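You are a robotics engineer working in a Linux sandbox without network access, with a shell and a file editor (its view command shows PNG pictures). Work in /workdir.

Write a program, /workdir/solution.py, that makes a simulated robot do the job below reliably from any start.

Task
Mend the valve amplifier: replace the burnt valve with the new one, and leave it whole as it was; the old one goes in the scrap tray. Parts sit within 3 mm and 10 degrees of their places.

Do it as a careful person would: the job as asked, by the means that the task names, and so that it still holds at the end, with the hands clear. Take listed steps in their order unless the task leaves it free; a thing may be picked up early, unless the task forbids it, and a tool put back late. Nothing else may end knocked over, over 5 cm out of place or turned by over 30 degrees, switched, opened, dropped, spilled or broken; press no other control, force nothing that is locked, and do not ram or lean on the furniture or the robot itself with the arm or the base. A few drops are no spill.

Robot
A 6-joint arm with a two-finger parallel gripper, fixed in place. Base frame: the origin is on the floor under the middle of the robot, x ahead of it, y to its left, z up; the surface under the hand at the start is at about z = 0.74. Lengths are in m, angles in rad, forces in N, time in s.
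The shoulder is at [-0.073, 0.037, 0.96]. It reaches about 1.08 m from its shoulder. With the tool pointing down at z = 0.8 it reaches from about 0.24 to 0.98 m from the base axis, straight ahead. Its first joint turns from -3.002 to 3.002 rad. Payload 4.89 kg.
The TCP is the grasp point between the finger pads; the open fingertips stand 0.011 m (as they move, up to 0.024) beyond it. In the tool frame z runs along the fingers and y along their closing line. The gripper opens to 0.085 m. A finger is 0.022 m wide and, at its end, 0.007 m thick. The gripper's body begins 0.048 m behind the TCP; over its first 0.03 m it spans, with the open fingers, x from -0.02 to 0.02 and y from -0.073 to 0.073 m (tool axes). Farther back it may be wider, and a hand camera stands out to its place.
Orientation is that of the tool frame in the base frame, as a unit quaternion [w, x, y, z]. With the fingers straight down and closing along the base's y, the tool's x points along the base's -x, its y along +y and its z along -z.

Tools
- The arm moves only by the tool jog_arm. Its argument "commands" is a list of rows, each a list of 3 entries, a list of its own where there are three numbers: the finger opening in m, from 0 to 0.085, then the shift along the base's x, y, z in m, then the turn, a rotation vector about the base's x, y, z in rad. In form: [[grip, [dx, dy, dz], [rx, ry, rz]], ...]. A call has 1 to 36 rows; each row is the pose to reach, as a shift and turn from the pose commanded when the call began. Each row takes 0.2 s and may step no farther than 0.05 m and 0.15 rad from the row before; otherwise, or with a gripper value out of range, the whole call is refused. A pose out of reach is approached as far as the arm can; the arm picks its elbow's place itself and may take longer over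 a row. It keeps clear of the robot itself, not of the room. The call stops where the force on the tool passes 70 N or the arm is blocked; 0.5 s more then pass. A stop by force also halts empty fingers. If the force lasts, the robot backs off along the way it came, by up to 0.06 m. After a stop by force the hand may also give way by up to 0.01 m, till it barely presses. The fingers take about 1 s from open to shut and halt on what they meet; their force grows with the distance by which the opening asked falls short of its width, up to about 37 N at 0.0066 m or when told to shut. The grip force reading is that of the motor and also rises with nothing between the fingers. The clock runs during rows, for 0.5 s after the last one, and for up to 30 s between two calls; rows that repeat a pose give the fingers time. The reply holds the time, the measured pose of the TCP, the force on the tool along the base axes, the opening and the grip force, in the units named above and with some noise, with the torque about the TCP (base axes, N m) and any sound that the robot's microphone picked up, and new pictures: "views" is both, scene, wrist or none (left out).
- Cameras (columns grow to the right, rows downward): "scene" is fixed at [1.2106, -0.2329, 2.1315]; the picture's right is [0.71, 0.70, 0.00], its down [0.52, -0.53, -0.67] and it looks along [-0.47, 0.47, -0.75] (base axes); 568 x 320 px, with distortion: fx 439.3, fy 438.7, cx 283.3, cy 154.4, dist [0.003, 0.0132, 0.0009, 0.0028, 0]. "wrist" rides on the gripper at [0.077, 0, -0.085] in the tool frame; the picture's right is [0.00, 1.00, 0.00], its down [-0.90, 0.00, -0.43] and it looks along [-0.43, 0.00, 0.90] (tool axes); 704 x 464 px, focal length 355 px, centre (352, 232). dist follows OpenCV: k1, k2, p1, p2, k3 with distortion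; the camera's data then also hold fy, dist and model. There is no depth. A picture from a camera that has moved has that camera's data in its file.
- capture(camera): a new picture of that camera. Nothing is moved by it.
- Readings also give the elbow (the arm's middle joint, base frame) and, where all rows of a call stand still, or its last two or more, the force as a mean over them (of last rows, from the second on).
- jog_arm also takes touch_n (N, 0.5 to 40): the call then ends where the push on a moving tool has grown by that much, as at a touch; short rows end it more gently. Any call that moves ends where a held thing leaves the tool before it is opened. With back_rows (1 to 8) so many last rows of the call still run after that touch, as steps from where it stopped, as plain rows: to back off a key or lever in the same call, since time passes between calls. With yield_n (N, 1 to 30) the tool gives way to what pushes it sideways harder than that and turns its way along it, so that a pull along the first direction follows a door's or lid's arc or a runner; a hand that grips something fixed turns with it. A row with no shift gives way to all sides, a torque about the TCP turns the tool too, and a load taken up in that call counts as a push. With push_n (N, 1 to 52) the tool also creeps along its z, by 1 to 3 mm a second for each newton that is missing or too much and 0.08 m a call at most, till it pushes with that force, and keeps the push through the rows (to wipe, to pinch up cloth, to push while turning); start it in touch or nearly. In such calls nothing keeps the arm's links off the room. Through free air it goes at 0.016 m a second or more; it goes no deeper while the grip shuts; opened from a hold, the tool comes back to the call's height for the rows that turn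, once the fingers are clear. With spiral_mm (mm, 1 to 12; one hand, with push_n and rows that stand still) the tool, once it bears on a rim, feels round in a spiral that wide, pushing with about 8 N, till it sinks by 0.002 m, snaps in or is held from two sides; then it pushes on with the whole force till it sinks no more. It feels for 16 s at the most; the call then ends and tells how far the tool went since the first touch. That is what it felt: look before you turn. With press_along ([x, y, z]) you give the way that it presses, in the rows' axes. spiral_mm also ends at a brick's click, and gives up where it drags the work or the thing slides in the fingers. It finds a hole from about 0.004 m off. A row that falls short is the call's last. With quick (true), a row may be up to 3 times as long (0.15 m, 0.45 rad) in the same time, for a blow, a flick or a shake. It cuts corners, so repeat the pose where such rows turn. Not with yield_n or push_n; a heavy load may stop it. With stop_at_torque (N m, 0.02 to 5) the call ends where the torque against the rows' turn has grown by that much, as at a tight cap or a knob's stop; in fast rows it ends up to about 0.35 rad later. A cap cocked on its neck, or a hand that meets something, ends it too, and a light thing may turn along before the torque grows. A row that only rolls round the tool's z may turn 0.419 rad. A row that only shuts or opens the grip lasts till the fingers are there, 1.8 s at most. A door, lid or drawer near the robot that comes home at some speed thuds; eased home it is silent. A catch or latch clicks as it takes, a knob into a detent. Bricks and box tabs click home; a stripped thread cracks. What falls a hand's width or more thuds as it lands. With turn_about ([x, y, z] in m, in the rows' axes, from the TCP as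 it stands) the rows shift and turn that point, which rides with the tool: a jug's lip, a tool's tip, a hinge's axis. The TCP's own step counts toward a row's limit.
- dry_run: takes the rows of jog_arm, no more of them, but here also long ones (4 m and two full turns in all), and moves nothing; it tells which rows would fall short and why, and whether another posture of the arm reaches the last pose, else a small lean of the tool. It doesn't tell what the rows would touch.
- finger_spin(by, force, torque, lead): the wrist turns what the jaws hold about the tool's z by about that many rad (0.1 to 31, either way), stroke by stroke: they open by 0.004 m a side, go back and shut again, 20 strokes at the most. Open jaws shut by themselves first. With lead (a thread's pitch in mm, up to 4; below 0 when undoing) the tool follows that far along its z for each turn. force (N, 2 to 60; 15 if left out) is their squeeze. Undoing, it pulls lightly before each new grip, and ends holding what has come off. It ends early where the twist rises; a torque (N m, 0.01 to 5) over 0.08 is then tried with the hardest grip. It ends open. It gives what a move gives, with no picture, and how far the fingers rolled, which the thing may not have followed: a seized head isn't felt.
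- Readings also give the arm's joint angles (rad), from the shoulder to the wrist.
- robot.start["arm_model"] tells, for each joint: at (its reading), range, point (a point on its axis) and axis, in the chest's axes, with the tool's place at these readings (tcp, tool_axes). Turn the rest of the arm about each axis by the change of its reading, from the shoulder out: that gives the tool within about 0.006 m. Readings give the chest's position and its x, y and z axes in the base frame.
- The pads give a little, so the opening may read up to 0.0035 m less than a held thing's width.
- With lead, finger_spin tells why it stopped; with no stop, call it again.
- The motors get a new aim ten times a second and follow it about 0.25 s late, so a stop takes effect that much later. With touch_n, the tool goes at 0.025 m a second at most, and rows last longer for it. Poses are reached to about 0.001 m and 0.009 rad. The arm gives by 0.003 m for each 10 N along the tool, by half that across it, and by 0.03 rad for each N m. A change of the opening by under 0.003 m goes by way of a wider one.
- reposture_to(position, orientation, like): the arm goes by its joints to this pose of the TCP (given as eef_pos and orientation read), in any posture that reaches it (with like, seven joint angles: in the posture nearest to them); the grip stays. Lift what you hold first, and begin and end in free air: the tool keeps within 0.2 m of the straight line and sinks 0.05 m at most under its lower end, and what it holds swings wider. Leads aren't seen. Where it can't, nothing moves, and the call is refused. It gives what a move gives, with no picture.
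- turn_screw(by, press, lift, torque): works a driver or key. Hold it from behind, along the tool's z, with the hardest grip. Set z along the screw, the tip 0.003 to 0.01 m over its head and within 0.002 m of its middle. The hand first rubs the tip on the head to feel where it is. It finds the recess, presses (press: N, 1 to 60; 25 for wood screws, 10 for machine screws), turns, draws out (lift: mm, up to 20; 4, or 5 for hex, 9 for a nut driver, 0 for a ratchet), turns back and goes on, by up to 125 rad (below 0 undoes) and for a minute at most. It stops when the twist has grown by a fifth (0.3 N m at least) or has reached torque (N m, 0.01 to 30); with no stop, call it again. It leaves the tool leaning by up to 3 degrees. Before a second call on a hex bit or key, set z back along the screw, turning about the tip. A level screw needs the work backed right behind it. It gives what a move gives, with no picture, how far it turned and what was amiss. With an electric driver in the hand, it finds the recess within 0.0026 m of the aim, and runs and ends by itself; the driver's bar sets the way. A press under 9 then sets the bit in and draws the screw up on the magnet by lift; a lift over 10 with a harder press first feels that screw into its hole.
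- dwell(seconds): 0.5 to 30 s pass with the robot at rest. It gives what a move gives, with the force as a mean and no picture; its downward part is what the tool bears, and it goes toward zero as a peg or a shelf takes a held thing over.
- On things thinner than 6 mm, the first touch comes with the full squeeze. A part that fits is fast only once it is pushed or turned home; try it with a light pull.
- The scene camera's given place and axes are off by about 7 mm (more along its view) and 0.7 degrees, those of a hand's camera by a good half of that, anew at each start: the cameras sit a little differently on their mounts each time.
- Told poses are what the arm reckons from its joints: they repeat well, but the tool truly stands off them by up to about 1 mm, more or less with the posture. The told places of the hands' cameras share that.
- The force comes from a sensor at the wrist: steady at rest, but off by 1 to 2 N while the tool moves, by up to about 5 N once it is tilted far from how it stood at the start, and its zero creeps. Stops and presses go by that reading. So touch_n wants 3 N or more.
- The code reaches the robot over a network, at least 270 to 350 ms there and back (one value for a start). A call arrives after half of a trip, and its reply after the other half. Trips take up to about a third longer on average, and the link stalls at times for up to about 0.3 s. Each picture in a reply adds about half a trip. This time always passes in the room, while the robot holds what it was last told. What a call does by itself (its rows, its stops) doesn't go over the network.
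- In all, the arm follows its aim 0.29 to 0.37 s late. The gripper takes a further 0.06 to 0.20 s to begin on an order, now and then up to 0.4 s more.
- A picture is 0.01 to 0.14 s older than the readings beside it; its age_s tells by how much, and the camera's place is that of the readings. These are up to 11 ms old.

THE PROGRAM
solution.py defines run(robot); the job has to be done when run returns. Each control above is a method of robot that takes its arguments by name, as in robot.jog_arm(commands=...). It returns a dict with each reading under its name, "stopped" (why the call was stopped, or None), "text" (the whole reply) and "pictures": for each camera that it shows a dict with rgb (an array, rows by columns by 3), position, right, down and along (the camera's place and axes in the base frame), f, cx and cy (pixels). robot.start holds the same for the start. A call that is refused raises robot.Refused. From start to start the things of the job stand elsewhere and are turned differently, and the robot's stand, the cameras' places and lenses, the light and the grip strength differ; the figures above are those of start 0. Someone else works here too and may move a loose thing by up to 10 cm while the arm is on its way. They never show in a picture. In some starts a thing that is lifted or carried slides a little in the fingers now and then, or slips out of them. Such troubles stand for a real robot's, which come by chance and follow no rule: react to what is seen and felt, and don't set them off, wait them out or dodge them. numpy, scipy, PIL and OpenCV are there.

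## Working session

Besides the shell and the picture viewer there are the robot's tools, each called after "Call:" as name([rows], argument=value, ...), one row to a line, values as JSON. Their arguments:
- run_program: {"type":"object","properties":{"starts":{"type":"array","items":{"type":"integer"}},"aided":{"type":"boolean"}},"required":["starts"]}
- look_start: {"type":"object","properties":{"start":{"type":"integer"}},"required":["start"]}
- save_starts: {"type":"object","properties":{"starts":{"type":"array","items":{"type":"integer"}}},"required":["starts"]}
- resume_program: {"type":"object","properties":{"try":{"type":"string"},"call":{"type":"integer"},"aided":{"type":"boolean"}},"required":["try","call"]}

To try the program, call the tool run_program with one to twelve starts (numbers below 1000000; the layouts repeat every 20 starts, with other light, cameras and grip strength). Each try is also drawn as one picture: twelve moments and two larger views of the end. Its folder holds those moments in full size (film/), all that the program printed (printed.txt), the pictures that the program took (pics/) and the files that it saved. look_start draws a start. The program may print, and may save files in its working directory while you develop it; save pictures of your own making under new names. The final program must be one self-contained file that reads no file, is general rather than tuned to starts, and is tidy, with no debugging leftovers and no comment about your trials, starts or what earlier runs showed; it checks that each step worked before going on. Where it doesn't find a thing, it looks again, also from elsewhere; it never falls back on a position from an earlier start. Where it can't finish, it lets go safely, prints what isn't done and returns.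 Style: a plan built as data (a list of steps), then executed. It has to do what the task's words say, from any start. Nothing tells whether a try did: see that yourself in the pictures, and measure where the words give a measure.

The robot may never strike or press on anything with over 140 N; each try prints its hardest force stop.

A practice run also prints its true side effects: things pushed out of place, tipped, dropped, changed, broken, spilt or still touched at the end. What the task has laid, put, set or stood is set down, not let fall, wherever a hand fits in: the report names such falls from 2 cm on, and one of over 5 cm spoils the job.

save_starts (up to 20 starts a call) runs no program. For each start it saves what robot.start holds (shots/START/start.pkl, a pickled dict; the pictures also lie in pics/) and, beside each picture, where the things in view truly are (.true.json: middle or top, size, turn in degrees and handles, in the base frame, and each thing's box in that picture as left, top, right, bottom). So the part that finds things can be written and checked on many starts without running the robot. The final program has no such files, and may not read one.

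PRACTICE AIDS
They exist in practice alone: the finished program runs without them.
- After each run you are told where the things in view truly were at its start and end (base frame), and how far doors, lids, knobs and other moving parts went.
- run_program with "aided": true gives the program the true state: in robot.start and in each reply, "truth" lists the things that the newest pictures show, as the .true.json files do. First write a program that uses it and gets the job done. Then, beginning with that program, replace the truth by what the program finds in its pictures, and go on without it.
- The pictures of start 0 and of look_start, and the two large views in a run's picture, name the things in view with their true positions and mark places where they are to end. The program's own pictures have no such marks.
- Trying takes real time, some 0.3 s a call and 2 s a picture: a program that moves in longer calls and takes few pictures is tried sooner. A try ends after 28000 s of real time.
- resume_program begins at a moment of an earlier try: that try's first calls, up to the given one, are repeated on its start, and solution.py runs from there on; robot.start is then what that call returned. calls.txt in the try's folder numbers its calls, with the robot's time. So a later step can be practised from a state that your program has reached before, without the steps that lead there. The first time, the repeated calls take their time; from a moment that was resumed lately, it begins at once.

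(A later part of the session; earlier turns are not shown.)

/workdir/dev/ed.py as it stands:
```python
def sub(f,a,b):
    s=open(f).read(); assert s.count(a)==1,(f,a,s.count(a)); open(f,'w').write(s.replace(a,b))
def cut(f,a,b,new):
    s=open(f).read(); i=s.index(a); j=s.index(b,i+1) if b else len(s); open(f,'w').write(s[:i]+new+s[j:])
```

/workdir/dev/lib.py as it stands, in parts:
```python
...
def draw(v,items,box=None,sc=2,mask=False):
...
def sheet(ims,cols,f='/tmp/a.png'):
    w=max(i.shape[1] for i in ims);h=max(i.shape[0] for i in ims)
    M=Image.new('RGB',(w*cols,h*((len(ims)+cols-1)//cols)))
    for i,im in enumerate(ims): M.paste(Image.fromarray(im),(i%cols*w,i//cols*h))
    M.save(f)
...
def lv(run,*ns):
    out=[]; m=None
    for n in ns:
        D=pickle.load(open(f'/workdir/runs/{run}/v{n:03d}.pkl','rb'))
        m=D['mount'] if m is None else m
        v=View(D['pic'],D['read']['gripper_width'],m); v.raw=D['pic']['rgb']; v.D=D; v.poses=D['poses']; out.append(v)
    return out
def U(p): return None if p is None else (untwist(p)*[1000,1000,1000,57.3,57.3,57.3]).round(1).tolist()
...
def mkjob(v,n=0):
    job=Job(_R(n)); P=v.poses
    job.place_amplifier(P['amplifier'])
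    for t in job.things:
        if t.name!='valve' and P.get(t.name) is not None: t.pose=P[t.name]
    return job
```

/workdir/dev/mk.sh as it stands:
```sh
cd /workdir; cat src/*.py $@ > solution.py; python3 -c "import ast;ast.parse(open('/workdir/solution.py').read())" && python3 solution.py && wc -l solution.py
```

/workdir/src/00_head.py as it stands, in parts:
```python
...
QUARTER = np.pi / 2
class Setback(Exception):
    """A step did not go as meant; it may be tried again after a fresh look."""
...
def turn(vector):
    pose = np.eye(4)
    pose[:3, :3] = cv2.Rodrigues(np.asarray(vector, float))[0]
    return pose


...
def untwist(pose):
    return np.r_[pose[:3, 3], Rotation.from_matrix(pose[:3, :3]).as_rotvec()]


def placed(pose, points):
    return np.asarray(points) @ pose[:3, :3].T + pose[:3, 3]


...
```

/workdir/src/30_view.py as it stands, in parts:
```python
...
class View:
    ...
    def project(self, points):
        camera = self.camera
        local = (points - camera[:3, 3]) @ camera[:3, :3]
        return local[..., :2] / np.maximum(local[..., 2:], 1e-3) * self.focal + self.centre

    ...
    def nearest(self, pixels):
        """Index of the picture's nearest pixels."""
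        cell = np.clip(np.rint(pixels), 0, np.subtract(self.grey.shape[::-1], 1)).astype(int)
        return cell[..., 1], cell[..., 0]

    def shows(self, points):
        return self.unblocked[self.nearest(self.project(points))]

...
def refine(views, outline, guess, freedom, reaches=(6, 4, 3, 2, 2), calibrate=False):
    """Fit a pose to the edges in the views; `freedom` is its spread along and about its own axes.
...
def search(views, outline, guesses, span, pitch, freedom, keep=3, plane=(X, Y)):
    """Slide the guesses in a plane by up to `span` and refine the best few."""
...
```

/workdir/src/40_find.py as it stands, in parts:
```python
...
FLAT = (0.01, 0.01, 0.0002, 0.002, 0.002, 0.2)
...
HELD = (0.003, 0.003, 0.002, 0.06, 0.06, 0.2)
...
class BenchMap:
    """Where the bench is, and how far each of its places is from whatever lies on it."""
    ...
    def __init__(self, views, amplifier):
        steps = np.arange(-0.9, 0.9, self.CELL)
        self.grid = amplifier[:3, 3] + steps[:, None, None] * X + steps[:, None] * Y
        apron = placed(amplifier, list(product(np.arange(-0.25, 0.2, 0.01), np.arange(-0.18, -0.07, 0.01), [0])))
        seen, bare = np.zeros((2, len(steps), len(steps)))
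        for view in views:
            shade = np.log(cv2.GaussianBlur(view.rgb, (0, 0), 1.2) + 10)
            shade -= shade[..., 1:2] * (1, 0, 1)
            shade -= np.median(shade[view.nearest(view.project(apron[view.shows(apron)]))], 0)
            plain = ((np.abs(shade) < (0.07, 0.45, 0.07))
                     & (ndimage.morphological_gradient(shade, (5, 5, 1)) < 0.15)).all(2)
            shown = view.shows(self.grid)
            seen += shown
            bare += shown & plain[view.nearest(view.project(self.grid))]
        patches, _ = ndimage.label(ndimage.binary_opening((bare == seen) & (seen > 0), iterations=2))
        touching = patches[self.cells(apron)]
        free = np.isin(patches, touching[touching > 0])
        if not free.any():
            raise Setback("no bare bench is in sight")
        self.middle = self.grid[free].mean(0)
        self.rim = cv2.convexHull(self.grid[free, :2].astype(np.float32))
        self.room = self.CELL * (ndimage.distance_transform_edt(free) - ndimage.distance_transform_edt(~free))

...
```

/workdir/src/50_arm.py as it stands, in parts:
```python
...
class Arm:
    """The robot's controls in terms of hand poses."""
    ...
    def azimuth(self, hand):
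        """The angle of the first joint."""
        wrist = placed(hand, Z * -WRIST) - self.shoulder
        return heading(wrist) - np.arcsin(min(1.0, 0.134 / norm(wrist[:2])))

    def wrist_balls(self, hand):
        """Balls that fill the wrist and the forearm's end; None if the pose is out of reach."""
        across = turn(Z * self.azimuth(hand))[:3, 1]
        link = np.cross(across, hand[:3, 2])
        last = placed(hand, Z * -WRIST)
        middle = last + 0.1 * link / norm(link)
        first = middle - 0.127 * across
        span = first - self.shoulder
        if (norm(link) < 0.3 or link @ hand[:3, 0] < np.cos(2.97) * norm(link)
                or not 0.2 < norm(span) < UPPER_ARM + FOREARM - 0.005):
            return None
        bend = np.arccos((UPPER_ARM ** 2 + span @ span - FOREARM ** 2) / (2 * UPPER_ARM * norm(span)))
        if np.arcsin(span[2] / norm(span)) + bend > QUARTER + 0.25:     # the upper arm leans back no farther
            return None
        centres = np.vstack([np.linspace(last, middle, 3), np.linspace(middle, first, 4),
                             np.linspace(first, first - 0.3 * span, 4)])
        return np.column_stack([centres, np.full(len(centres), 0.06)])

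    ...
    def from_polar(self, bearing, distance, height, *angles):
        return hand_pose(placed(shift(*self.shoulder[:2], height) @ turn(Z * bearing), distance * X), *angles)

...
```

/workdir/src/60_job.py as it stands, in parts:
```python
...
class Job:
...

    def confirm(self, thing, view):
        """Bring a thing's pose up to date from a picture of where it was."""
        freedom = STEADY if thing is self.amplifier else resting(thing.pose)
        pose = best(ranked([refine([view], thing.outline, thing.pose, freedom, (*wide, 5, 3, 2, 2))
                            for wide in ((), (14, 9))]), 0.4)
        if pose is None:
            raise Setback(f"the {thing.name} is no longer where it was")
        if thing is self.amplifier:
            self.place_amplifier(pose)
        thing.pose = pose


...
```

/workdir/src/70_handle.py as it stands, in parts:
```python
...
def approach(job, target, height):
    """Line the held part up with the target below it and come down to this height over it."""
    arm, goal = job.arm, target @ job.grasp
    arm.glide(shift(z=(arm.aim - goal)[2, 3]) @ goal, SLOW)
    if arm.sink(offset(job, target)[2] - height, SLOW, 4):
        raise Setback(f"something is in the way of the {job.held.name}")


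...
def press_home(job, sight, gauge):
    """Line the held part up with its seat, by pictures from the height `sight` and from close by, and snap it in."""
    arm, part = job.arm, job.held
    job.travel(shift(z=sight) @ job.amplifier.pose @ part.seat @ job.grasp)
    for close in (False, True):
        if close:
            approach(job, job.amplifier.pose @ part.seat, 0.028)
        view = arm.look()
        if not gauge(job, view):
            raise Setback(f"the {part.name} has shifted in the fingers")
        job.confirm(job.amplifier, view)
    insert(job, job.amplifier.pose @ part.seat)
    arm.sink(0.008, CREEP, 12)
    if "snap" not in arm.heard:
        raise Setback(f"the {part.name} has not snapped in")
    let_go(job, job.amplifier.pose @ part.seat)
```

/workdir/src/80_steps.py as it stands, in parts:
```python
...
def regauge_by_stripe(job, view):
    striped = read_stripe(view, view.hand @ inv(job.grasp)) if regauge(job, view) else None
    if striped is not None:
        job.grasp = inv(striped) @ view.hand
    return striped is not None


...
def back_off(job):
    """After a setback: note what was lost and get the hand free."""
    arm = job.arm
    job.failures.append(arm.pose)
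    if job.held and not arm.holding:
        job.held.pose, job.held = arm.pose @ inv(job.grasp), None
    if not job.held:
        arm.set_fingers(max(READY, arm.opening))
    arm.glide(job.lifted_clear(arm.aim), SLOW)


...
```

```bash
cd /workdir; grep -B4 'Setback' runs/012_start1/printed.txt | cut -c1-130; echo; sed -n '/> survey/,/STEP find the new/p' runs/012_start13/printed.txt | grep -v 'jog\|leaflet\|stand\|tray' | cut -c1-130; echo; grep -B5 'Setback' runs/012_start17/printed.txt | cut -c1-150; echo;  sed -n '/> stand_new_valve_up [5-9]/,/STEP press/p' runs/012_start8/printed.txt | cut -c1-140 | uniq | tail -32
```

```text
   jog 61 t 162.2 7  [431.2, 468.4, 1022.7, 90.0, -0.1, 0.1] w 0.022 29.0 F [0.0, 0.8, -3.2]  
   jog 62 t 168.0 24  [169.1, 512.1, 1022.9, 90.0, -0.0, 0.0] w 0.022 28.4 F [0.0, -0.1, -2.9]  
   jog 63 t 173.9 24  [-101.2, 395.7, 1023.3, 90.0, -0.0, 0.2] w 0.022 28.6 F [0.4, 0.6, -2.0]  
   jog 64 t 175.1 5  [-101.5, 394.8, 1023.2, 90.0, -0.0, 0.2] w 0.022 29.0 F [0.5, 0.6, -2.9]  
Setback (take the cage off): the arm fell short of its aim.

 > survey 12
   pic 14 
   pic 16 
   pic 18 
  fit <genexpr> caged_amplifier 0.88 [529.8, 518.3, 740.7, 0.0, 0.0, -0.0] d [-0.3, -0.2, 0.0, 0.0, 0.0, 0.1]
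  search valve 7 [([645.5, 511.0, 740.0], 0.34), ([437.6, 363.4, 740.0], 0.3)] 0.2
  search valve 210 [([576.4, 376.1, 756.5], 0.37), ([509.2, 303.0, 756.6], 0.37)] 0.8
  search valve 5 [([583.9, 496.3, 796.0], 0.48), ([500.6, 495.7, 796.0], 0.46)] 0.1
  search valve 120 [([582.3, 505.8, 812.5], 0.51), ([628.5, 494.6, 812.5], 0.5)] 0.5
   pic 20 
   pic 22 
  fit <genexpr> valve 0.32 [584.3, 501.2, 812.5, -63.7, -80.1, 77.6] d [-5.0, 0.0, -0.6, -0.0, 3.6, -0.0]
  fit <genexpr> valve 0.34 [584.3, 501.7, 811.7, -63.4, -80.1, 78.1] d [-4.5, 0.8, -0.7, 0.3, 3.2, 0.1]
   pic 24 
   pic 26 
  fit <genexpr> valve 0.33 [627.2, 493.4, 812.5, -71.9, -68.5, 66.6] d [-1.3, -0.0, 1.1, 0.0, -3.4, 0.0]
  fit <genexpr> valve 0.28 [625.0, 495.6, 805.8, -71.2, -66.2, 66.0] d [0.6, 6.5, 3.7, 1.7, -1.8, -0.1]
   pic 28 
   pic 30 
  fit <genexpr> valve 0.3 [589.0, 494.0, 796.0, 0.0, 0.0, 0.1] d [5.1, -2.3, -0.0, 0.0, 0.0, 0.1]
  fit <genexpr> valve 0.35 [584.9, 501.8, 792.6, 6.0, 3.7, -0.0] d [1.0, 5.5, -3.4, 6.0, 3.7, 0.0]
   pic 32 
   pic 34 
  fit <genexpr> valve 0.27 [502.5, 491.3, 796.0, 0.0, 0.0, 0.0] d [1.8, -4.4, -0.0, 0.0, 0.0, -0.0]
  fit <genexpr> valve 0.31 [499.0, 499.8, 788.7, 6.9, 5.2, 0.1] d [-1.6, 4.1, -7.3, 6.9, 5.2, 0.1]
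   pic 36 
   pic 38 
  fit <genexpr> valve 0.3 [559.5, 493.7, 796.0, 0.0, 0.0, -0.0] d [0.0, -2.0, 0.0, -0.0, 0.0, 0.0]
  fit <genexpr> valve 0.37 [559.5, 502.0, 787.5, 6.2, 1.8, -0.1] d [0.0, 6.3, -8.5, 6.2, 1.8, -0.0]
   pic 40 
   pic 42 
  fit <genexpr> valve 0.19 [604.3, 505.1, 796.0, 0.0, -0.0, 0.2] d [-3.2, 0.0, -0.0, 0.0, -0.0, 0.1]
  fit <genexpr> valve 0.28 [604.7, 499.6, 797.5, -2.0, 5.4, 0.0] d [-2.9, -5.4, 1.5, -2.0, 5.4, -0.1]
   pic 44 
   pic 46 
  fit <genexpr> valve 0.27 [648.1, 502.8, 812.4, -62.2, -82.1, 79.6] d [-3.5, 0.0, 0.4, -0.0, 3.1, -0.0]
  fit <genexpr> valve 0.29 [649.0, 509.2, 806.4, -60.2, -88.4, 82.6] d [2.2, 6.1, -2.3, -2.3, -2.9, 0.1]
   pic 48 
   pic 50 
  fit <genexpr> valve 0.21 [580.1, 377.8, 756.5, -87.4, -32.7, 32.0] d [3.9, 0.0, -1.2, -0.0, 1.8, -0.0]
  fit <genexpr> valve 0.26 [580.2, 380.2, 754.5, -83.0, -33.3, 35.1] d [5.6, 2.0, 0.5, 4.1, -1.0, 0.1]
   pic 52 
   pic 54 
  fit <genexpr> valve 0.32 [514.9, 305.6, 756.6, -85.6, -39.0, 37.9] d [5.7, 0.0, -2.6, -0.0, -0.5, 0.0]
  fit <genexpr> valve 0.31 [514.8, 305.5, 757.1, -85.8, -39.1, 37.7] d [5.6, -0.5, -2.5, -0.3, -0.4, -0.1]
 > back_off 54
 > survey 54
   pic 56 
   pic 58 
 > back_off 58
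 > survey 58
   pic 60 
   pic 62 
   pic 64 
  fit <genexpr> caged_amplifier 0.81 [530.1, 518.7, 740.7, 0.0, 0.0, -0.0] d [0.0, 0.2, 0.0, 0.0, 0.0, 0.1]
  search valve 19 [([292.8, 476.0, 740.1], 0.7), ([292.7, 476.0, 740.1], 0.7)] 0.2
  search valve 720 [([804.4, 703.7, 756.5], 0.36), ([575.0, 374.5, 756.6], 0.32)] 2.0
  search valve 14 [([607.6, 505.1, 796.0], 0.35), ([623.1, 587.1, 796.0], 0.33)] 0.2
  search valve 420 [([411.9, 528.1, 812.5], 0.37), ([410.8, 525.9, 812.5], 0.37)] 1.2
   pic 66 
   pic 68 
  fit <genexpr> valve 0.65 [293.5, 475.5, 740.1, 0.0, -0.0, 0.0] d [0.7, -0.5, 0.1, 0.0, -0.0, 0.1]
  fit <genexpr> valve 0.68 [294.0, 476.3, 740.7, 0.8, -0.5, 0.0] d [1.3, 0.2, 0.6, 0.8, -0.6, 0.1]

  fit confirm cage 0.91 [581.0, 519.6, 795.5, 0.1, -0.0, 0.1] d [0.0, 0.1, -0.1, 0.1, -0.0, 0.0]
  fit confirm cage 0.91 [581.0, 519.6, 795.5, 0.1, -0.0, 0.1] d [0.0, 0.1, -0.1, 0.1, -0.0, 0.0]
   jog 29 t 70.2 1  [581.2, 519.7, 918.4, 90.0, -0.2, 0.1] w 0.042 0.1 F [-0.1, -0.5, -0.1]  
   jog 30 t 72.0 1  [579.9, 519.8, 918.4, 90.2, 0.2, -0.0] w 0.022 25.9 F [-1.78, 0.02, 0.3]  
   jog 31 t 74.7 7  [580.7, 519.4, 943.0, 90.2, 0.2, -0.0] w 0.0 20.8 F [0.0, 0.2, -0.7]  stopped in row 7: the held thing left th
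Setback (take the cage off): the part slipped out of the fingers.
--
   jog 144 t 358.1 18 4 [581.4, 516.6, 948.7, -83.7, 0.1, 0.2] w 0.0215 26.1 F [0.3, -0.2, -2.1]  
   pic 145 valve cage [0.582, 0.518, 0.882] 0.0 1
  fit regauge cage 0.71 [582.4, 517.1, 823.7, -0.7, -0.3, 0.6] d [0.6, -0.4, 0.5, -0.7, -0.3, 0.6]
  fit confirm open_amplifier 0.34 [580.7, 518.9, 739.8, 0.0, 0.0, 0.2] d [-0.1, 0.0, 0.0, 0.0, 0.0, 0.0]
  fit confirm open_amplifier 0.33 [580.7, 518.9, 739.8, 0.0, 0.0, 0.2] d [-0.1, 0.0, 0.0, 0.0, 0.0, 0.0]
Setback (put the cage back): the amplifier is no longer where it was.
 > back_off 145
   jog 146 t 363.2 18  [581.8, 516.9, 1018.5, -83.7, 0.1, 0.2] w 0.0215 25.4 F [-0.6, -0.7, -3.8]  
 > park_cage 146
   jog 147 t 369.1 24  [330.6, 551.8, 1013.7, -83.5, -0.2, -0.1] w 0.0215 26.1 F [-0.2, -0.2, -3.3]  
   jog 148 t 373.2 24  [118.3, 489.7, 1007.8, -84.0, -0.4, -0.1] w 0.0 21.4 F [-0.2, -0.5, -0.8] thud stopped in row 17: the held thing left t
Setback (put the cage back): the part slipped out of the fingers.

  fit confirm valve 0.59 [279.5, 528.4, 740.1, -0.0, -0.0, -173.9] d [0.2, 0.3, -0.0, 0.0, -0.0, -0.1]
   jog 80 t 200.4 1  [279.8, 528.9, 819.2, -83.8, -0.2, 0.0] w 0.0424 0.1 F [0.0, 0.1, 0.0]  
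   jog 81 t 201.9 1  [279.4, 528.3, 819.2, -83.8, -0.1, 0.1] w 0.0288 34.7 F [0.03, 0.52, 0.48]  
   jog 82 t 204.5 7  [279.3, 528.4, 844.1, -83.8, -0.2, 0.0] w 0.0288 34.3 F [0.0, 0.8, -0.8]  
   jog 83 t 207.9 11  [279.0, 528.5, 973.8, -83.8, -0.2, 0.0] w 0.0288 34.8 F [-0.2, 0.4, -0.6]  
   jog 84 t 213.7 24  [472.8, 574.3, 974.2, 30.0, -0.2, 0.1] w 0.0288 34.8 F [-0.4, 0.1, -0.4]  
   jog 85 t 217.9 16  [588.0, 572.0, 973.7, 90.2, -0.2, 0.0] w 0.0288 35.1 F [-0.3, 0.3, -0.7]  
   jog 86 t 219.9 5  [588.0, 572.4, 915.3, 90.2, -0.2, 0.1] w 0.0288 34.8 F [0.1, 0.3, 0.2]  
   pic 87 valve [0.588, 0.572, 0.882] -1.0 0
  fit regauge valve 0.83 [588.1, 574.6, 835.8, 0.4, 0.4, 0.2] d [-0.1, 1.4, -0.4, 0.4, 0.4, 0.1]
  fit read_stripe striped_valve 0.81 [588.2, 574.3, 835.6, -0.0, 0.3, -1.0] d [0.0, -0.3, -0.2, -0.4, -0.0, -1.2]
  fit confirm open_amplifier 0.94 [530.5, 571.3, 740.6, 0.0, 0.0, 0.1] d [0.2, -0.5, 0.0, 0.0, 0.0, 0.1]
   jog 88 t 221.6 1  [588.7, 570.8, 915.3, 91.1, -0.2, 0.1] w 0.0288 35.5 F [0.2, 0.5, -0.3]  
   jog 89 t 223.8 6 4 [587.9, 570.5, 894.5, 91.1, -0.2, 0.0] w 0.0288 35.0 F [0.1, 0.7, -0.3]  
   pic 90 valve [0.588, 0.571, 0.861] 0.0 0
  fit regauge valve 0.76 [588.3, 573.6, 814.0, 0.4, 0.2, -0.0] d [0.1, 0.9, -0.5, 0.4, -0.1, 0.0]
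  fit read_stripe striped_valve 0.76 [588.3, 573.2, 813.9, 0.2, 0.1, -0.3] d [0.0, -0.4, -0.1, -0.3, -0.0, -0.3]
  fit confirm open_amplifier 0.94 [530.5, 571.3, 740.6, 0.0, 0.0, 0.2] d [-0.0, -0.0, 0.0, 0.0, 0.0, 0.1]
   jog 91 t 225.6 1  [587.9, 570.4, 894.2, 91.6, -0.2, 0.1] w 0.0288 34.7 F [0.1, 0.4, -0.1]  
   jog 92 t 227.0 2 4 [588.0, 570.4, 886.5, 91.6, -0.2, 0.1] w 0.0288 34.6 F [-0.1, 0.5, -0.1]  
   jog 93 t 228.2 1  [588.0, 570.5, 884.5, 91.6, -0.2, 0.1] w 0.0288 34.9 F [0.1, 0.4, 0.0]  
   jog 94 t 233.8 24 5 [587.9, 569.8, 865.5, 91.6, -0.3, 0.0] w 0.0288 34.5 F [-2.2, -3.1, -1.4] snap stopped in row 24: the force on the to
   jog 95 t 236.6 9 12 [587.9, 569.7, 865.5, 91.6, -0.2, 0.0] w 0.0288 34.8 F [-0.4, 0.0, 0.8]  stopped in row 9: the force on the tool 
   jog 96 t 238.3 1  [588.6, 570.6, 865.1, 91.6, -0.2, 0.0] w 0.0424 0.0 F [-0.09, 0.08, 0.29]  
   jog 97 t 241.9 13  [588.4, 570.4, 915.1, 91.6, -0.2, 0.0] w 0.0424 0.1 F [0.3, 0.5, -0.3]  
 > check_new_valve 97
   jog 98 t 243.5 3  [588.1, 521.3, 951.1, 90.3, 8.4, -0.2] w 0.0424 0.1 F [-0.4, 0.2, -0.3]  
   pic 99 valve [0.588, 0.57, 0.832] -5.0 0
  fit confirm open_amplifier 0.99 [530.0, 571.5, 740.6, 0.0, 0.0, 0.1] d [-0.4, 0.2, 0.0, 0.0, 0.0, -0.1]
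  fit check_seated striped_valve 0.88 [587.9, 571.9, 786.3, 0.1, 0.1, -4.5] d [-0.1, 0.3, -0.3, 0.1, 0.1, -4.6]
The new valve sits 0.4 mm and 4.6 degrees off.
STEP press the new valve home, stripe to the arrow True call 99
```

```bash
cd /workdir; cat > /tmp/probe.py <<'E'

def run(robot):
    arm=Arm(robot); import re
    for z in(0.86,1.02,1.15):
      for b in (0,30,60,80,100,115,130,150):
        out=[]
        for look in (90,b,b+150):
            P=[arm.from_polar(np.radians(b),r,z,np.radians(look),0,0) for r in np.arange(0.60,0.26,-0.01)]
            rows=[[0.04,(p-arm.aim)[:3,3].tolist(),untwist(p@inv(arm.aim))[3:].tolist()] for p in P]
            r=robot.dry_run(commands=rows)
            if (z,b,look)==(1.02,115,90): print(r['text'][:700])
            m=re.search(r'rows? (\d+)',r['text'])
            mine=[i for i,p in enumerate(P) if arm.wrist_balls(p) is None]
            out.append(m and 61-int(m[1]))
        print(z,b,out,mine and 60-mine[0])
E
sh dev/mk.sh /tmp/probe.py; cat > /tmp/t.py <<'E'
exec(open('/workdir/dev/lib.py').read())
ims=[]
for ns in((14,),(14,16,18),(60,62,64)):
    vs=lv('012_start13',*ns); m=BenchMap(vs,vs[0].poses['amplifier'])
    for v in (vs*3)[:3]: ims.append(cv2.resize(v.raw,None,fx=.55,fy=.55))
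    r=np.clip(128+m.room*2000,0,255).astype(np.uint8); r=np.dstack([r,r,r]); r[m.room>0,0]=0
    ims.append(np.ascontiguousarray(r.transpose(1,0,2)[::-1][50:305]))
sheet(ims,4)
E
python3 /tmp/t.py
```

```text
1406 solution.py
```

Call:
run_program(starts=[1], aided=true)

```text
start 1: the program ran to its end; ended at 26 s after 72 calls; force stops 0; side effects: none; picture: runs/013_start1/film.png
truly, at the start (base frame, m): valve middle [0.372, 0.47, 0.832], turned 0.0 degrees; valve middle [0.43, 0.47, 0.832], turned 0.0 degrees; valve middle [0.379, 0.292, 0.755], turned 49.0 degrees; valve cage middle [0.43, 0.47, 0.854], turned 0.0 degrees; burnt valve middle [0.488, 0.47, 0.832], turned 0.0 degrees; scrap top [0.58, 0.33, 0.744], turned 0.0 degrees; valve stand middle [0.292, 0.349, 0.752], turned 32.0 degrees; orange power lead middle [0.01, 0.652, 0.742]; amplifier chassis middle [0.43, 0.504, 0.799], turned 0.0 degrees
truly, at the end (base frame, m): valve middle [0.372, 0.47, 0.832], turned 0.0 degrees; valve middle [0.43, 0.47, 0.832], turned 0.0 degrees; valve middle [0.379, 0.292, 0.755], turned 49.0 degrees; valve cage middle [0.43, 0.47, 0.854], turned 0.0 degrees; burnt valve middle [0.488, 0.47, 0.832], turned 0.0 degrees; scrap top [0.58, 0.33, 0.744], turned 0.0 degrees; valve stand middle [0.292, 0.349, 0.752], turned 32.0 degrees; orange power lead middle [0.01, 0.652, 0.742]; amplifier chassis middle [0.43, 0.504, 0.799], turned 0.0 degrees
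0.86 0 [None, None, 29] 38
0.86 30 [None, None, 29] 38
0.86 60 [None, None, 60] 38
0.86 80 [29, 29, 60] 38
0.86 100 [29, 29, 60] 38
0.86 115 [32, 32, 60] 38
0.86 130 [36, 36, 60] 38
0.86 150 [43, 43, 60] 38
1.02 0 [None, None, 29] 39
1.02 30 [None, None, 29] 39
1.02 60 [36, 36, 60] 39
1.02 80 [38, 38, 60] 39
1.02 100 [39, 39, 60] 39
would fall short: row 18, 19, 20, 21, 22, 23, 24, 25, 26, 27, 28, 29, 30, 31, 32, 33, 34 (row 18: the arm would meet the robot's body; short by 0.004 m and 0.0 rad; another posture of the arm reaches the last pose)
1.02 115 [43, 43, 60] 39
1.02 130 [47, 47, 60] 39
1.02 150 [60, 60, 60] 39
1.15 0 [None, None, 29] 40
1.15 30 [None, None, 29] 40
1.15 60 [37, 37, 60] 40
1.15 80 [39, 39, 60] 40
1.15 100 [41, 41, 60] 40
1.15 115 [44, 44, 60] 40
1.15 130 [49, 49, 60] 40
1.15 150 [60, 60, 60] 40
```

View /tmp/a.png

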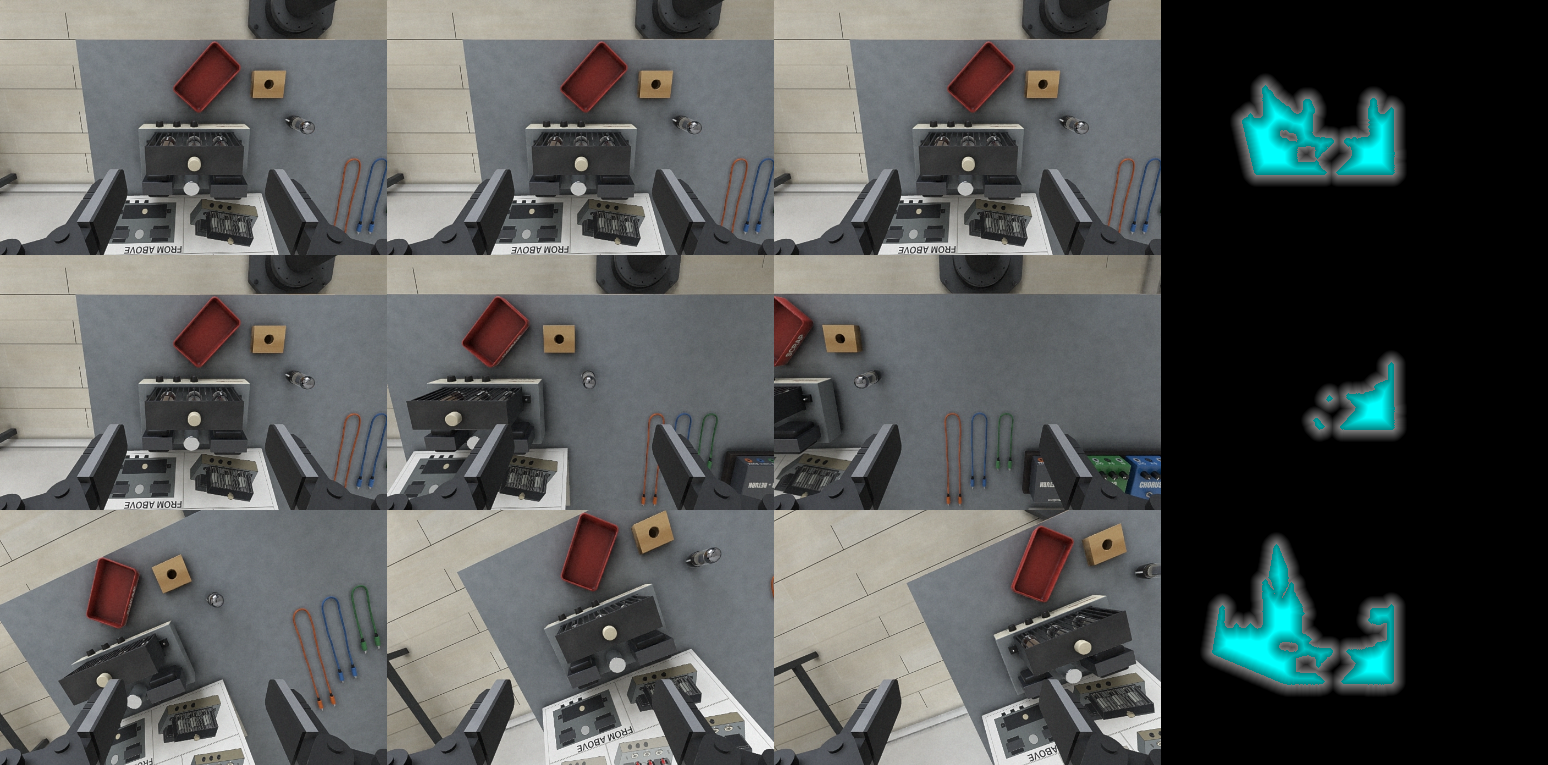

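```bash
cd /workdir; cat > /tmp/e.py <<'E'
exec(open('/workdir/dev/ed.py').read())
A='/workdir/src/50_arm.py'; J='/workdir/src/60_job.py'; H='/workdir/src/70_handle.py'; S='/workdir/src/80_steps.py'; F='/workdir/src/40_find.py'; V='/workdir/src/30_view.py'
sub(A,'''        across = turn(Z * self.azimuth(hand))[:3, 1]
''','''        azimuth = self.azimuth(hand)
        across = turn(Z * azimuth)[:3, 1]
''')
sub(A,'''        if np.arcsin(span[2] / norm(span)) + bend > QUARTER + 0.25:     # the upper arm leans back no farther
''','''        lean = np.arcsin(span[2] / norm(span)) + bend - QUARTER
        if lean > min(0.25, 0.85 - 0.45 * abs(azimuth)):    # the upper arm would meet the robot's body
''')
cut(F,'        seen, bare = np.zeros','        touching =','''        seen, bare = np.zeros((2, len(steps), len(steps)))
        for view in views:
            samples = np.vstack([apron, self.grid[bare > 0]])
            shade = np.log(cv2.GaussianBlur(view.rgb, (0, 0), 1.2) + 10)
            shade -= shade[..., 1:2] * (1, 0, 1)
            shade -= np.median(shade[view.nearest(view.project(samples[view.shows(samples)]))], 0)
            plain = ((np.abs(shade) < (0.07, 0.45, 0.07))
                     & (ndimage.morphological_gradient(shade, (5, 5, 1)) < 0.15)).all(2)
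            shown = view.shows(self.grid)
            seen += shown
            bare += shown & plain[view.nearest(view.project(self.grid))]
        patches, _ = ndimage.label(ndimage.binary_opening((bare == seen) & (seen > 0), iterations=2))
''')
sub(H,'''    for close in (False, True):
        if close:
            approach(job, job.amplifier.pose @ part.seat, 0.028)
        view = arm.look()
        if not gauge(job, view):
            raise Setback(f"the {part.name} has shifted in the fingers")
        job.confirm(job.amplifier, view)
''','''    for close in (False, True):
        if close:
            approach(job, job.amplifier.pose @ part.seat, 0.028)
        view = arm.look()
        if not gauge(job, view):
            raise Setback(f"the {part.name} has shifted in the fingers")
        job.confirm(job.amplifier, view, 0.2 if close else 0.4)
''')
sub(J,'def confirm(self, thing, view):','def confirm(self, thing, view, least=0.4):')
sub(J,'for wide in ((), (14, 9))]), 0.4)','for wide in ((), (14, 9))]), least)')
sub(S,'''    job.failures.append(arm.pose)
    if job.held and not arm.holding:
        job.held.pose, job.held = arm.pose @ inv(job.grasp), None
''','''    if job.held and not arm.holding:
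        job.held.pose, job.held = arm.pose @ inv(job.grasp), None
    else:
        job.failures.append(arm.pose)
''')
E
python3 /tmp/e.py; cat > /tmp/t.py <<'E'
exec(open('/workdir/dev/lib.py').read())
import re
ims=[]
for run in sorted(glob.glob('runs/01[12]_*')):
    txt=open(run+'/printed.txt').read(); run=run[5:]
    seg=txt[txt.rindex('> fit_new_valve'):txt.index('> check_new_valve')]
    n=int(re.findall(r'pic (\d+)',seg)[-1]); v,=lv(run,n); job=mkjob(v); job.held=job.new; job.grasp=v.D['grasp']; job.amplifier.outline=open_amplifier_outline
    g0=lv(run,int(re.findall(r'pic (\d+)',seg)[-2]))[0].D['grasp']
    regauge_by_stripe(job,v); job.confirm(job.amplifier,v)
    vs=[x for x in v.D['truth'] if x['name']=='valve']; rel=(np.array(vs[2]['centre'])-vs[1]['centre'])*1000
    c=lambda g:(placed(v.hand@inv(g),Z*.046)-placed(job.amplifier.pose,Z*.092))*1000-rel
    L=seg.split('\n'); i=[k for k,l in enumerate(L) if ' 5 [' in l][-1]; P=lambda l:np.array(eval(re.search(r'\[.*?\]',l)[0]))[:2]
    print(run,c(job.grasp).round(1),'first',c(g0).round(1),'amp',((placed(job.amplifier.pose,Z*.092)-vs[1]['centre'])*1000).round(1),'moved',(P(L[i])-P(L[i-1])).round(1),re.search(r'F .*?\] \w*',L[i])[0])
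    ims.append(draw(v,[(striped_valve_outline,v.hand@inv(job.grasp))],box=(292,150,412,350),sc=3))
sheet(ims[:8],4)
E
python3 /tmp/t.py
```

```text
011_start1 [-0.5  1.3 -1.1] first [-1.6  1.9 -0.8] amp [ 0.7 -1.5  0.9] moved [-0.8  0.2] F [0.4, 0.4, 1.4] 
011_start15 [ 0.3  0.9 -0.3] first [-0.1  0.2 -0.6] amp [ 1.5 -0.4 -0.1] moved [-1.7  0.4] F [-1.6, 1.6, -1.5] snap
011_start16 [ 0.1  0.8 -1.5] first [ 0.6 -0.8 -0.7] amp [-0.3 -1.7  0.2] moved [0.  0.4] F [-0.4, -0.1, 0.4] 
011_start4 [ 0.1  1.2 -1.9] first [ 0.4  0.5 -0.2] amp [-0.1 -0.7 -0.2] moved [-0.7  0.2] F [-1.0, 0.1, 1.3] 
012_start1 [-0.1  0.4 -0.9] first [-1.2  0.9 -0.4] amp [ 0.9 -1.7  0.7] moved [-0.1  1.2] F [0.0, 1.7, 1.3] 
012_start11 [ 0.1  0.7 -0.5] first [-0.1  1.9 -0.7] amp [ 1.4 -1.2 -0.5] moved [-0.8  1.3] F [-0.1, 0.6, -0.1] 
012_start13 [-0.3  0.3 -0.2] first [-0.5  1.3 -1.3] amp [-0.2 -1.2  0.7] moved [ 1.4 -0.1] F [0.3, 0.7, -1.7] snap
012_start15 [ 0.2  1.  -0.3] first [-0.3  0.4 -1. ] amp [ 1.4 -0.5  0.5] moved [-0.8  1.2] F [-1.6, 1.1, -1.1] snap
012_start17 [-0.   1.9 -2.2] first [ 0.1  2.1 -0.1] amp [ 0.7 -1.  -0.2] moved [-0.4  0.9] F [0.3, 0.5, -1.0] 
012_start2 [-0.6  0.6 -0.3] first [-0.8  0.9 -0.1] amp [ 0.1 -0.2 -0.3] moved [ 0.8 -1.2] F [0.3, -2.4, -0.5] snap
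012_start5 [ 0.   1.3 -0.6] first [ 0.5 -0.1  0.6] amp [-0.7 -0.8 -1. ] moved [-0.6  0.3] F [-1.3, -0.5, 0.5] 
012_start8 [-0.1  0.8 -1.7] first [-0.3 -0.7 -0.5] amp [0.5 1.3 0.6] moved [-0.1 -0.7] F [-2.2, -3.1, -1.4] snap
```

View /tmp/a.png

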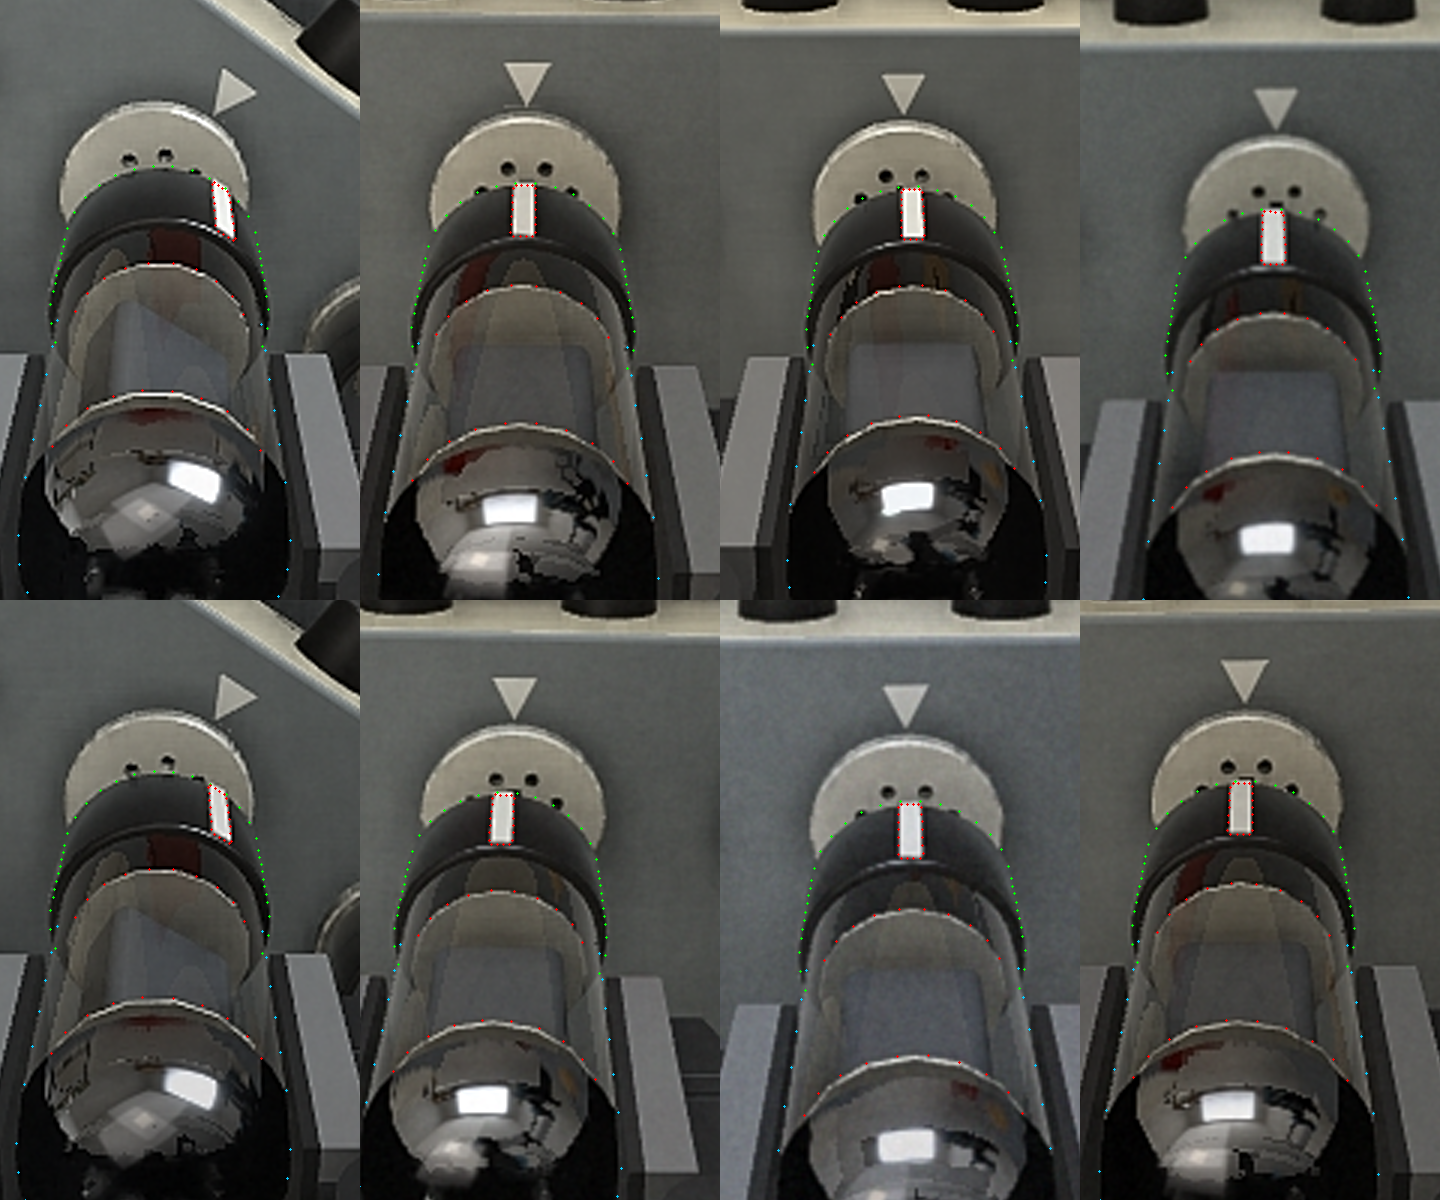

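```bash
cd /workdir; cat > /tmp/t.py <<'E'
exec(open('/workdir/dev/lib.py').read())
import re
C=[];D=[]
for run in sorted(glob.glob('runs/01[12]_*')):
    txt=open(run+'/printed.txt').read(); run=run[5:]
    seg=txt[txt.rindex('> fit_new_valve'):txt.index('> check_new_valve')]
    for n in re.findall(r'pic (\d+)',seg)[-2:]: C+=lv(run,int(n))
for n in(57,70,83,96,108,121): D+=lv('009_start4',n)
for VALVE_RADIUS,GLASS_RADIUS in product((0.0158,0.01565,0.0155),(0.0144,0.0142,0.0140)):
    E=[];G=[]
    for v in C:
        job=mkjob(v); job.held=job.new; job.grasp=v.D['grasp']; job.amplifier.outline=open_amplifier_outline
        regauge_by_stripe(job,v); job.confirm(job.amplifier,v)
        vs=[x for x in v.D['truth'] if x['name']=='valve']; rel=(np.array(vs[2]['centre'])-vs[1]['centre'])*1000
        p=v.hand@inv(job.grasp)
        E.append([*((placed(p,Z*.046)-placed(job.amplifier.pose,Z*.092))*1000-rel),U(p)[3],refine([v],valve_outline,p,HELD,(2,))[1]])
    for v in D:
        p,s=refine([v],valve_outline,v.hand@inv(v.D['grasp']),HELD); t=[x for x in v.D['truth'] if x['name']=='valve'][-1]
        G.append([*(p[:3,:3].T@(placed(p,Z*.046)-t['centre'])*1000),s])
    print(VALVE_RADIUS,GLASS_RADIUS,np.mean(E,0).round(2),np.std(E,0).round(2),np.mean(G,0).round(2))
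E
python3 /tmp/t.py
```

```text
0.0158 0.0144 [-0.14  0.75 -0.57  0.02  0.8 ] [0.34 0.45 0.87 0.42 0.04] [-0.22  3.27 -0.14  0.7 ]
0.0158 0.0142 [-0.15  0.66 -0.41  0.07  0.79] [0.34 0.47 0.89 0.42 0.04] [-0.22  3.27 -0.15  0.7 ]
0.0158 0.014 [-0.15  0.68 -0.45  0.06  0.77] [0.35 0.49 0.93 0.43 0.04] [-0.23  3.27 -0.14  0.71]
0.01565 0.0144 [-0.13  0.6  -0.4  -0.05  0.82] [0.33 0.47 0.91 0.39 0.04] [-0.26  3.   -0.12  0.7 ]
0.01565 0.0142 [-0.13  0.49 -0.19  0.02  0.81] [0.34 0.46 0.91 0.4  0.04] [-0.27  2.97 -0.1   0.71]
0.01565 0.014 [-0.14  0.5  -0.21  0.01  0.79] [0.34 0.48 0.93 0.41 0.04] [-0.26  3.04 -0.12  0.73]
0.0155 0.0144 [-0.13  0.5  -0.29 -0.15  0.83] [0.33 0.48 0.91 0.39 0.04] [-0.32  2.72 -0.05  0.68]
0.0155 0.0142 [-0.13  0.43 -0.18 -0.1   0.83] [0.33 0.48 0.91 0.37 0.04] [-0.31  2.79 -0.08  0.68]
0.0155 0.014 [-0.13  0.41 -0.14 -0.08  0.81] [0.34 0.48 0.93 0.38 0.04] [-0.3   2.84 -0.1   0.68]
```

```bash
cd /workdir; sed -i 's/^VALVE_RADIUS, GLASS_RADIUS = .*/VALVE_RADIUS, GLASS_RADIUS = 0.0156, 0.0142/' src/20_models.py; cat > /tmp/t.py <<'E'
exec(open('/workdir/dev/lib.py').read())
import re
ims=[]
for run in ['011_start1','011_start4','011_start15','012_start1','012_start15']:
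    txt=open('runs/'+run+'/printed.txt').read(); i=txt.index('confirm stand'); n=int(re.findall(r'pic (\d+)',txt[:i])[-1]); v,=lv(run,n)
    p0=v.hand@inv(v.D['grasp']); p,s=refine([v],valve_outline,p0,HELD); t=[x for x in v.D['truth'] if x['name']=='valve'][-1]
    st=refine([v],stand_outline,v.poses['stand'],FLAT)[0]; ts=[x for x in v.D['truth'] if x['name']=='valve stand'][-1]
    print(run,[(q[:3,:3].T@(placed(q,Z*.046)-t['centre'])*1000).round(1) for q in(p0,p)],round(s,2),'stand',(p[:3,:3].T@(placed(st,Z*.012)-ts['centre'])*1000).round(1))
    for l in [l for l in txt[i:].split('\n') if 'jog' in l][2:5]: print(l[:130])
    v.raw=np.clip(255*(v.raw/255)**0.6,0,255).astype(np.uint8)
    ims.append(draw(v,[(valve_outline,p)],box=(292,130,412,430),sc=3))
sheet(ims[:4],4)
E
python3 /tmp/t.py
```

```text
011_start1 [array([ 0.4, -1.2,  2.1]), array([-0.1,  0.9,  0.3])] 0.83 stand [ 0.3 -1.6  0.2]
   jog 42 t 112.1 1  [299.7, 334.9, 845.0, 122.8, 40.7, -1.6] w 0.0283 28.7 F [-0.3, 1.0, 0.2]  
   jog 43 t 114.8 24 5 [300.3, 334.4, 837.9, 122.8, 40.7, -1.6] w 0.0283 28.8 F [-0.2, 0.4, 1.8]  stopped in row 10: the force on 
   jog 44 t 125.3 3  [297.4, 338.4, 827.3, 122.2, 40.7, -0.5] w 0.0283 28.8 F [-0.14, -0.09, 7.38]  stopped in row 3: it sank and 
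011_start4 [array([ 0.5,  1.2, -0.9]), array([-0.3,  2.3, -0.7])] 0.69 stand [0.5 0.3 0.3]
   jog 57 t 141.8 1  [370.9, 473.9, 843.0, -9.1, 40.0, 0.7] w 0.0285 27.5 F [-1.5, -1.4, 0.7]  
   jog 58 t 145.1 24 5 [370.6, 474.0, 835.9, -9.1, 40.0, 0.7] w 0.0285 27.9 F [-1.0, -0.9, 1.0]  stopped in row 12: the force on t
   jog 59 t 149.9 3  [370.6, 473.5, 825.2, -8.4, 40.6, -0.2] w 0.0285 27.3 F [-2.11, -1.6, 5.85]  stopped in row 3: it sank and be
011_start15 [array([0.5, 1.8, 0.2]), array([-0.3,  3.9,  0.2])] 0.66 stand [-0.6  1.1 -0. ]
   jog 60 t 144.9 1  [303.7, 516.9, 843.4, -47.6, 40.2, -0.5] w 0.0283 23.2 F [0.4, -1.9, -0.5]  
   jog 61 t 150.1 24 5 [304.0, 516.8, 825.5, -47.6, 40.3, -0.4] w 0.0283 23.9 F [1.0, -1.5, 0.5]  stopped in row 22: the force on 
   jog 62 t 151.7 1  [304.0, 516.8, 825.5, -47.6, 40.2, -0.5] w 0.0424 0.0 F [0.62, -1.59, -0.26]  
012_start1 [array([ 0.8, -0.6,  1.8]), array([ 0.7,  1.8, -0. ])] 0.85 stand [ 0.5 -1.4  0.1]
   jog 41 t 110.1 1  [299.9, 335.7, 845.0, 121.7, 40.3, -0.5] w 0.0283 28.7 F [-0.3, 0.6, 1.1]  
   jog 42 t 112.9 24 5 [300.1, 335.7, 838.0, 121.6, 40.3, -0.4] w 0.0283 28.9 F [-0.2, 0.7, 1.0]  stopped in row 10: the force on 
   jog 43 t 122.6 3  [298.6, 339.5, 827.4, 121.9, 40.6, -0.4] w 0.0283 28.3 F [-0.41, -0.13, 7.22]  stopped in row 3: it sank and 
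012_start15 [array([0.5, 1.2, 0.2]), array([-0.1,  3.5, -0. ])] 0.66 stand [-0.5  0.9  0. ]
   jog 60 t 143.2 1  [303.7, 516.9, 842.7, -47.5, 40.0, -0.8] w 0.0283 23.2 F [0.9, -1.4, -0.7]  
   jog 61 t 148.2 24 5 [304.1, 517.0, 825.6, -47.6, 40.1, -0.9] w 0.0283 23.6 F [0.7, -2.0, 0.6]  stopped in row 21: the force on 
   jog 62 t 149.8 1  [304.1, 517.0, 825.6, -47.6, 40.0, -0.9] w 0.0424 0.0 F [0.62, -1.66, -0.22]  
```

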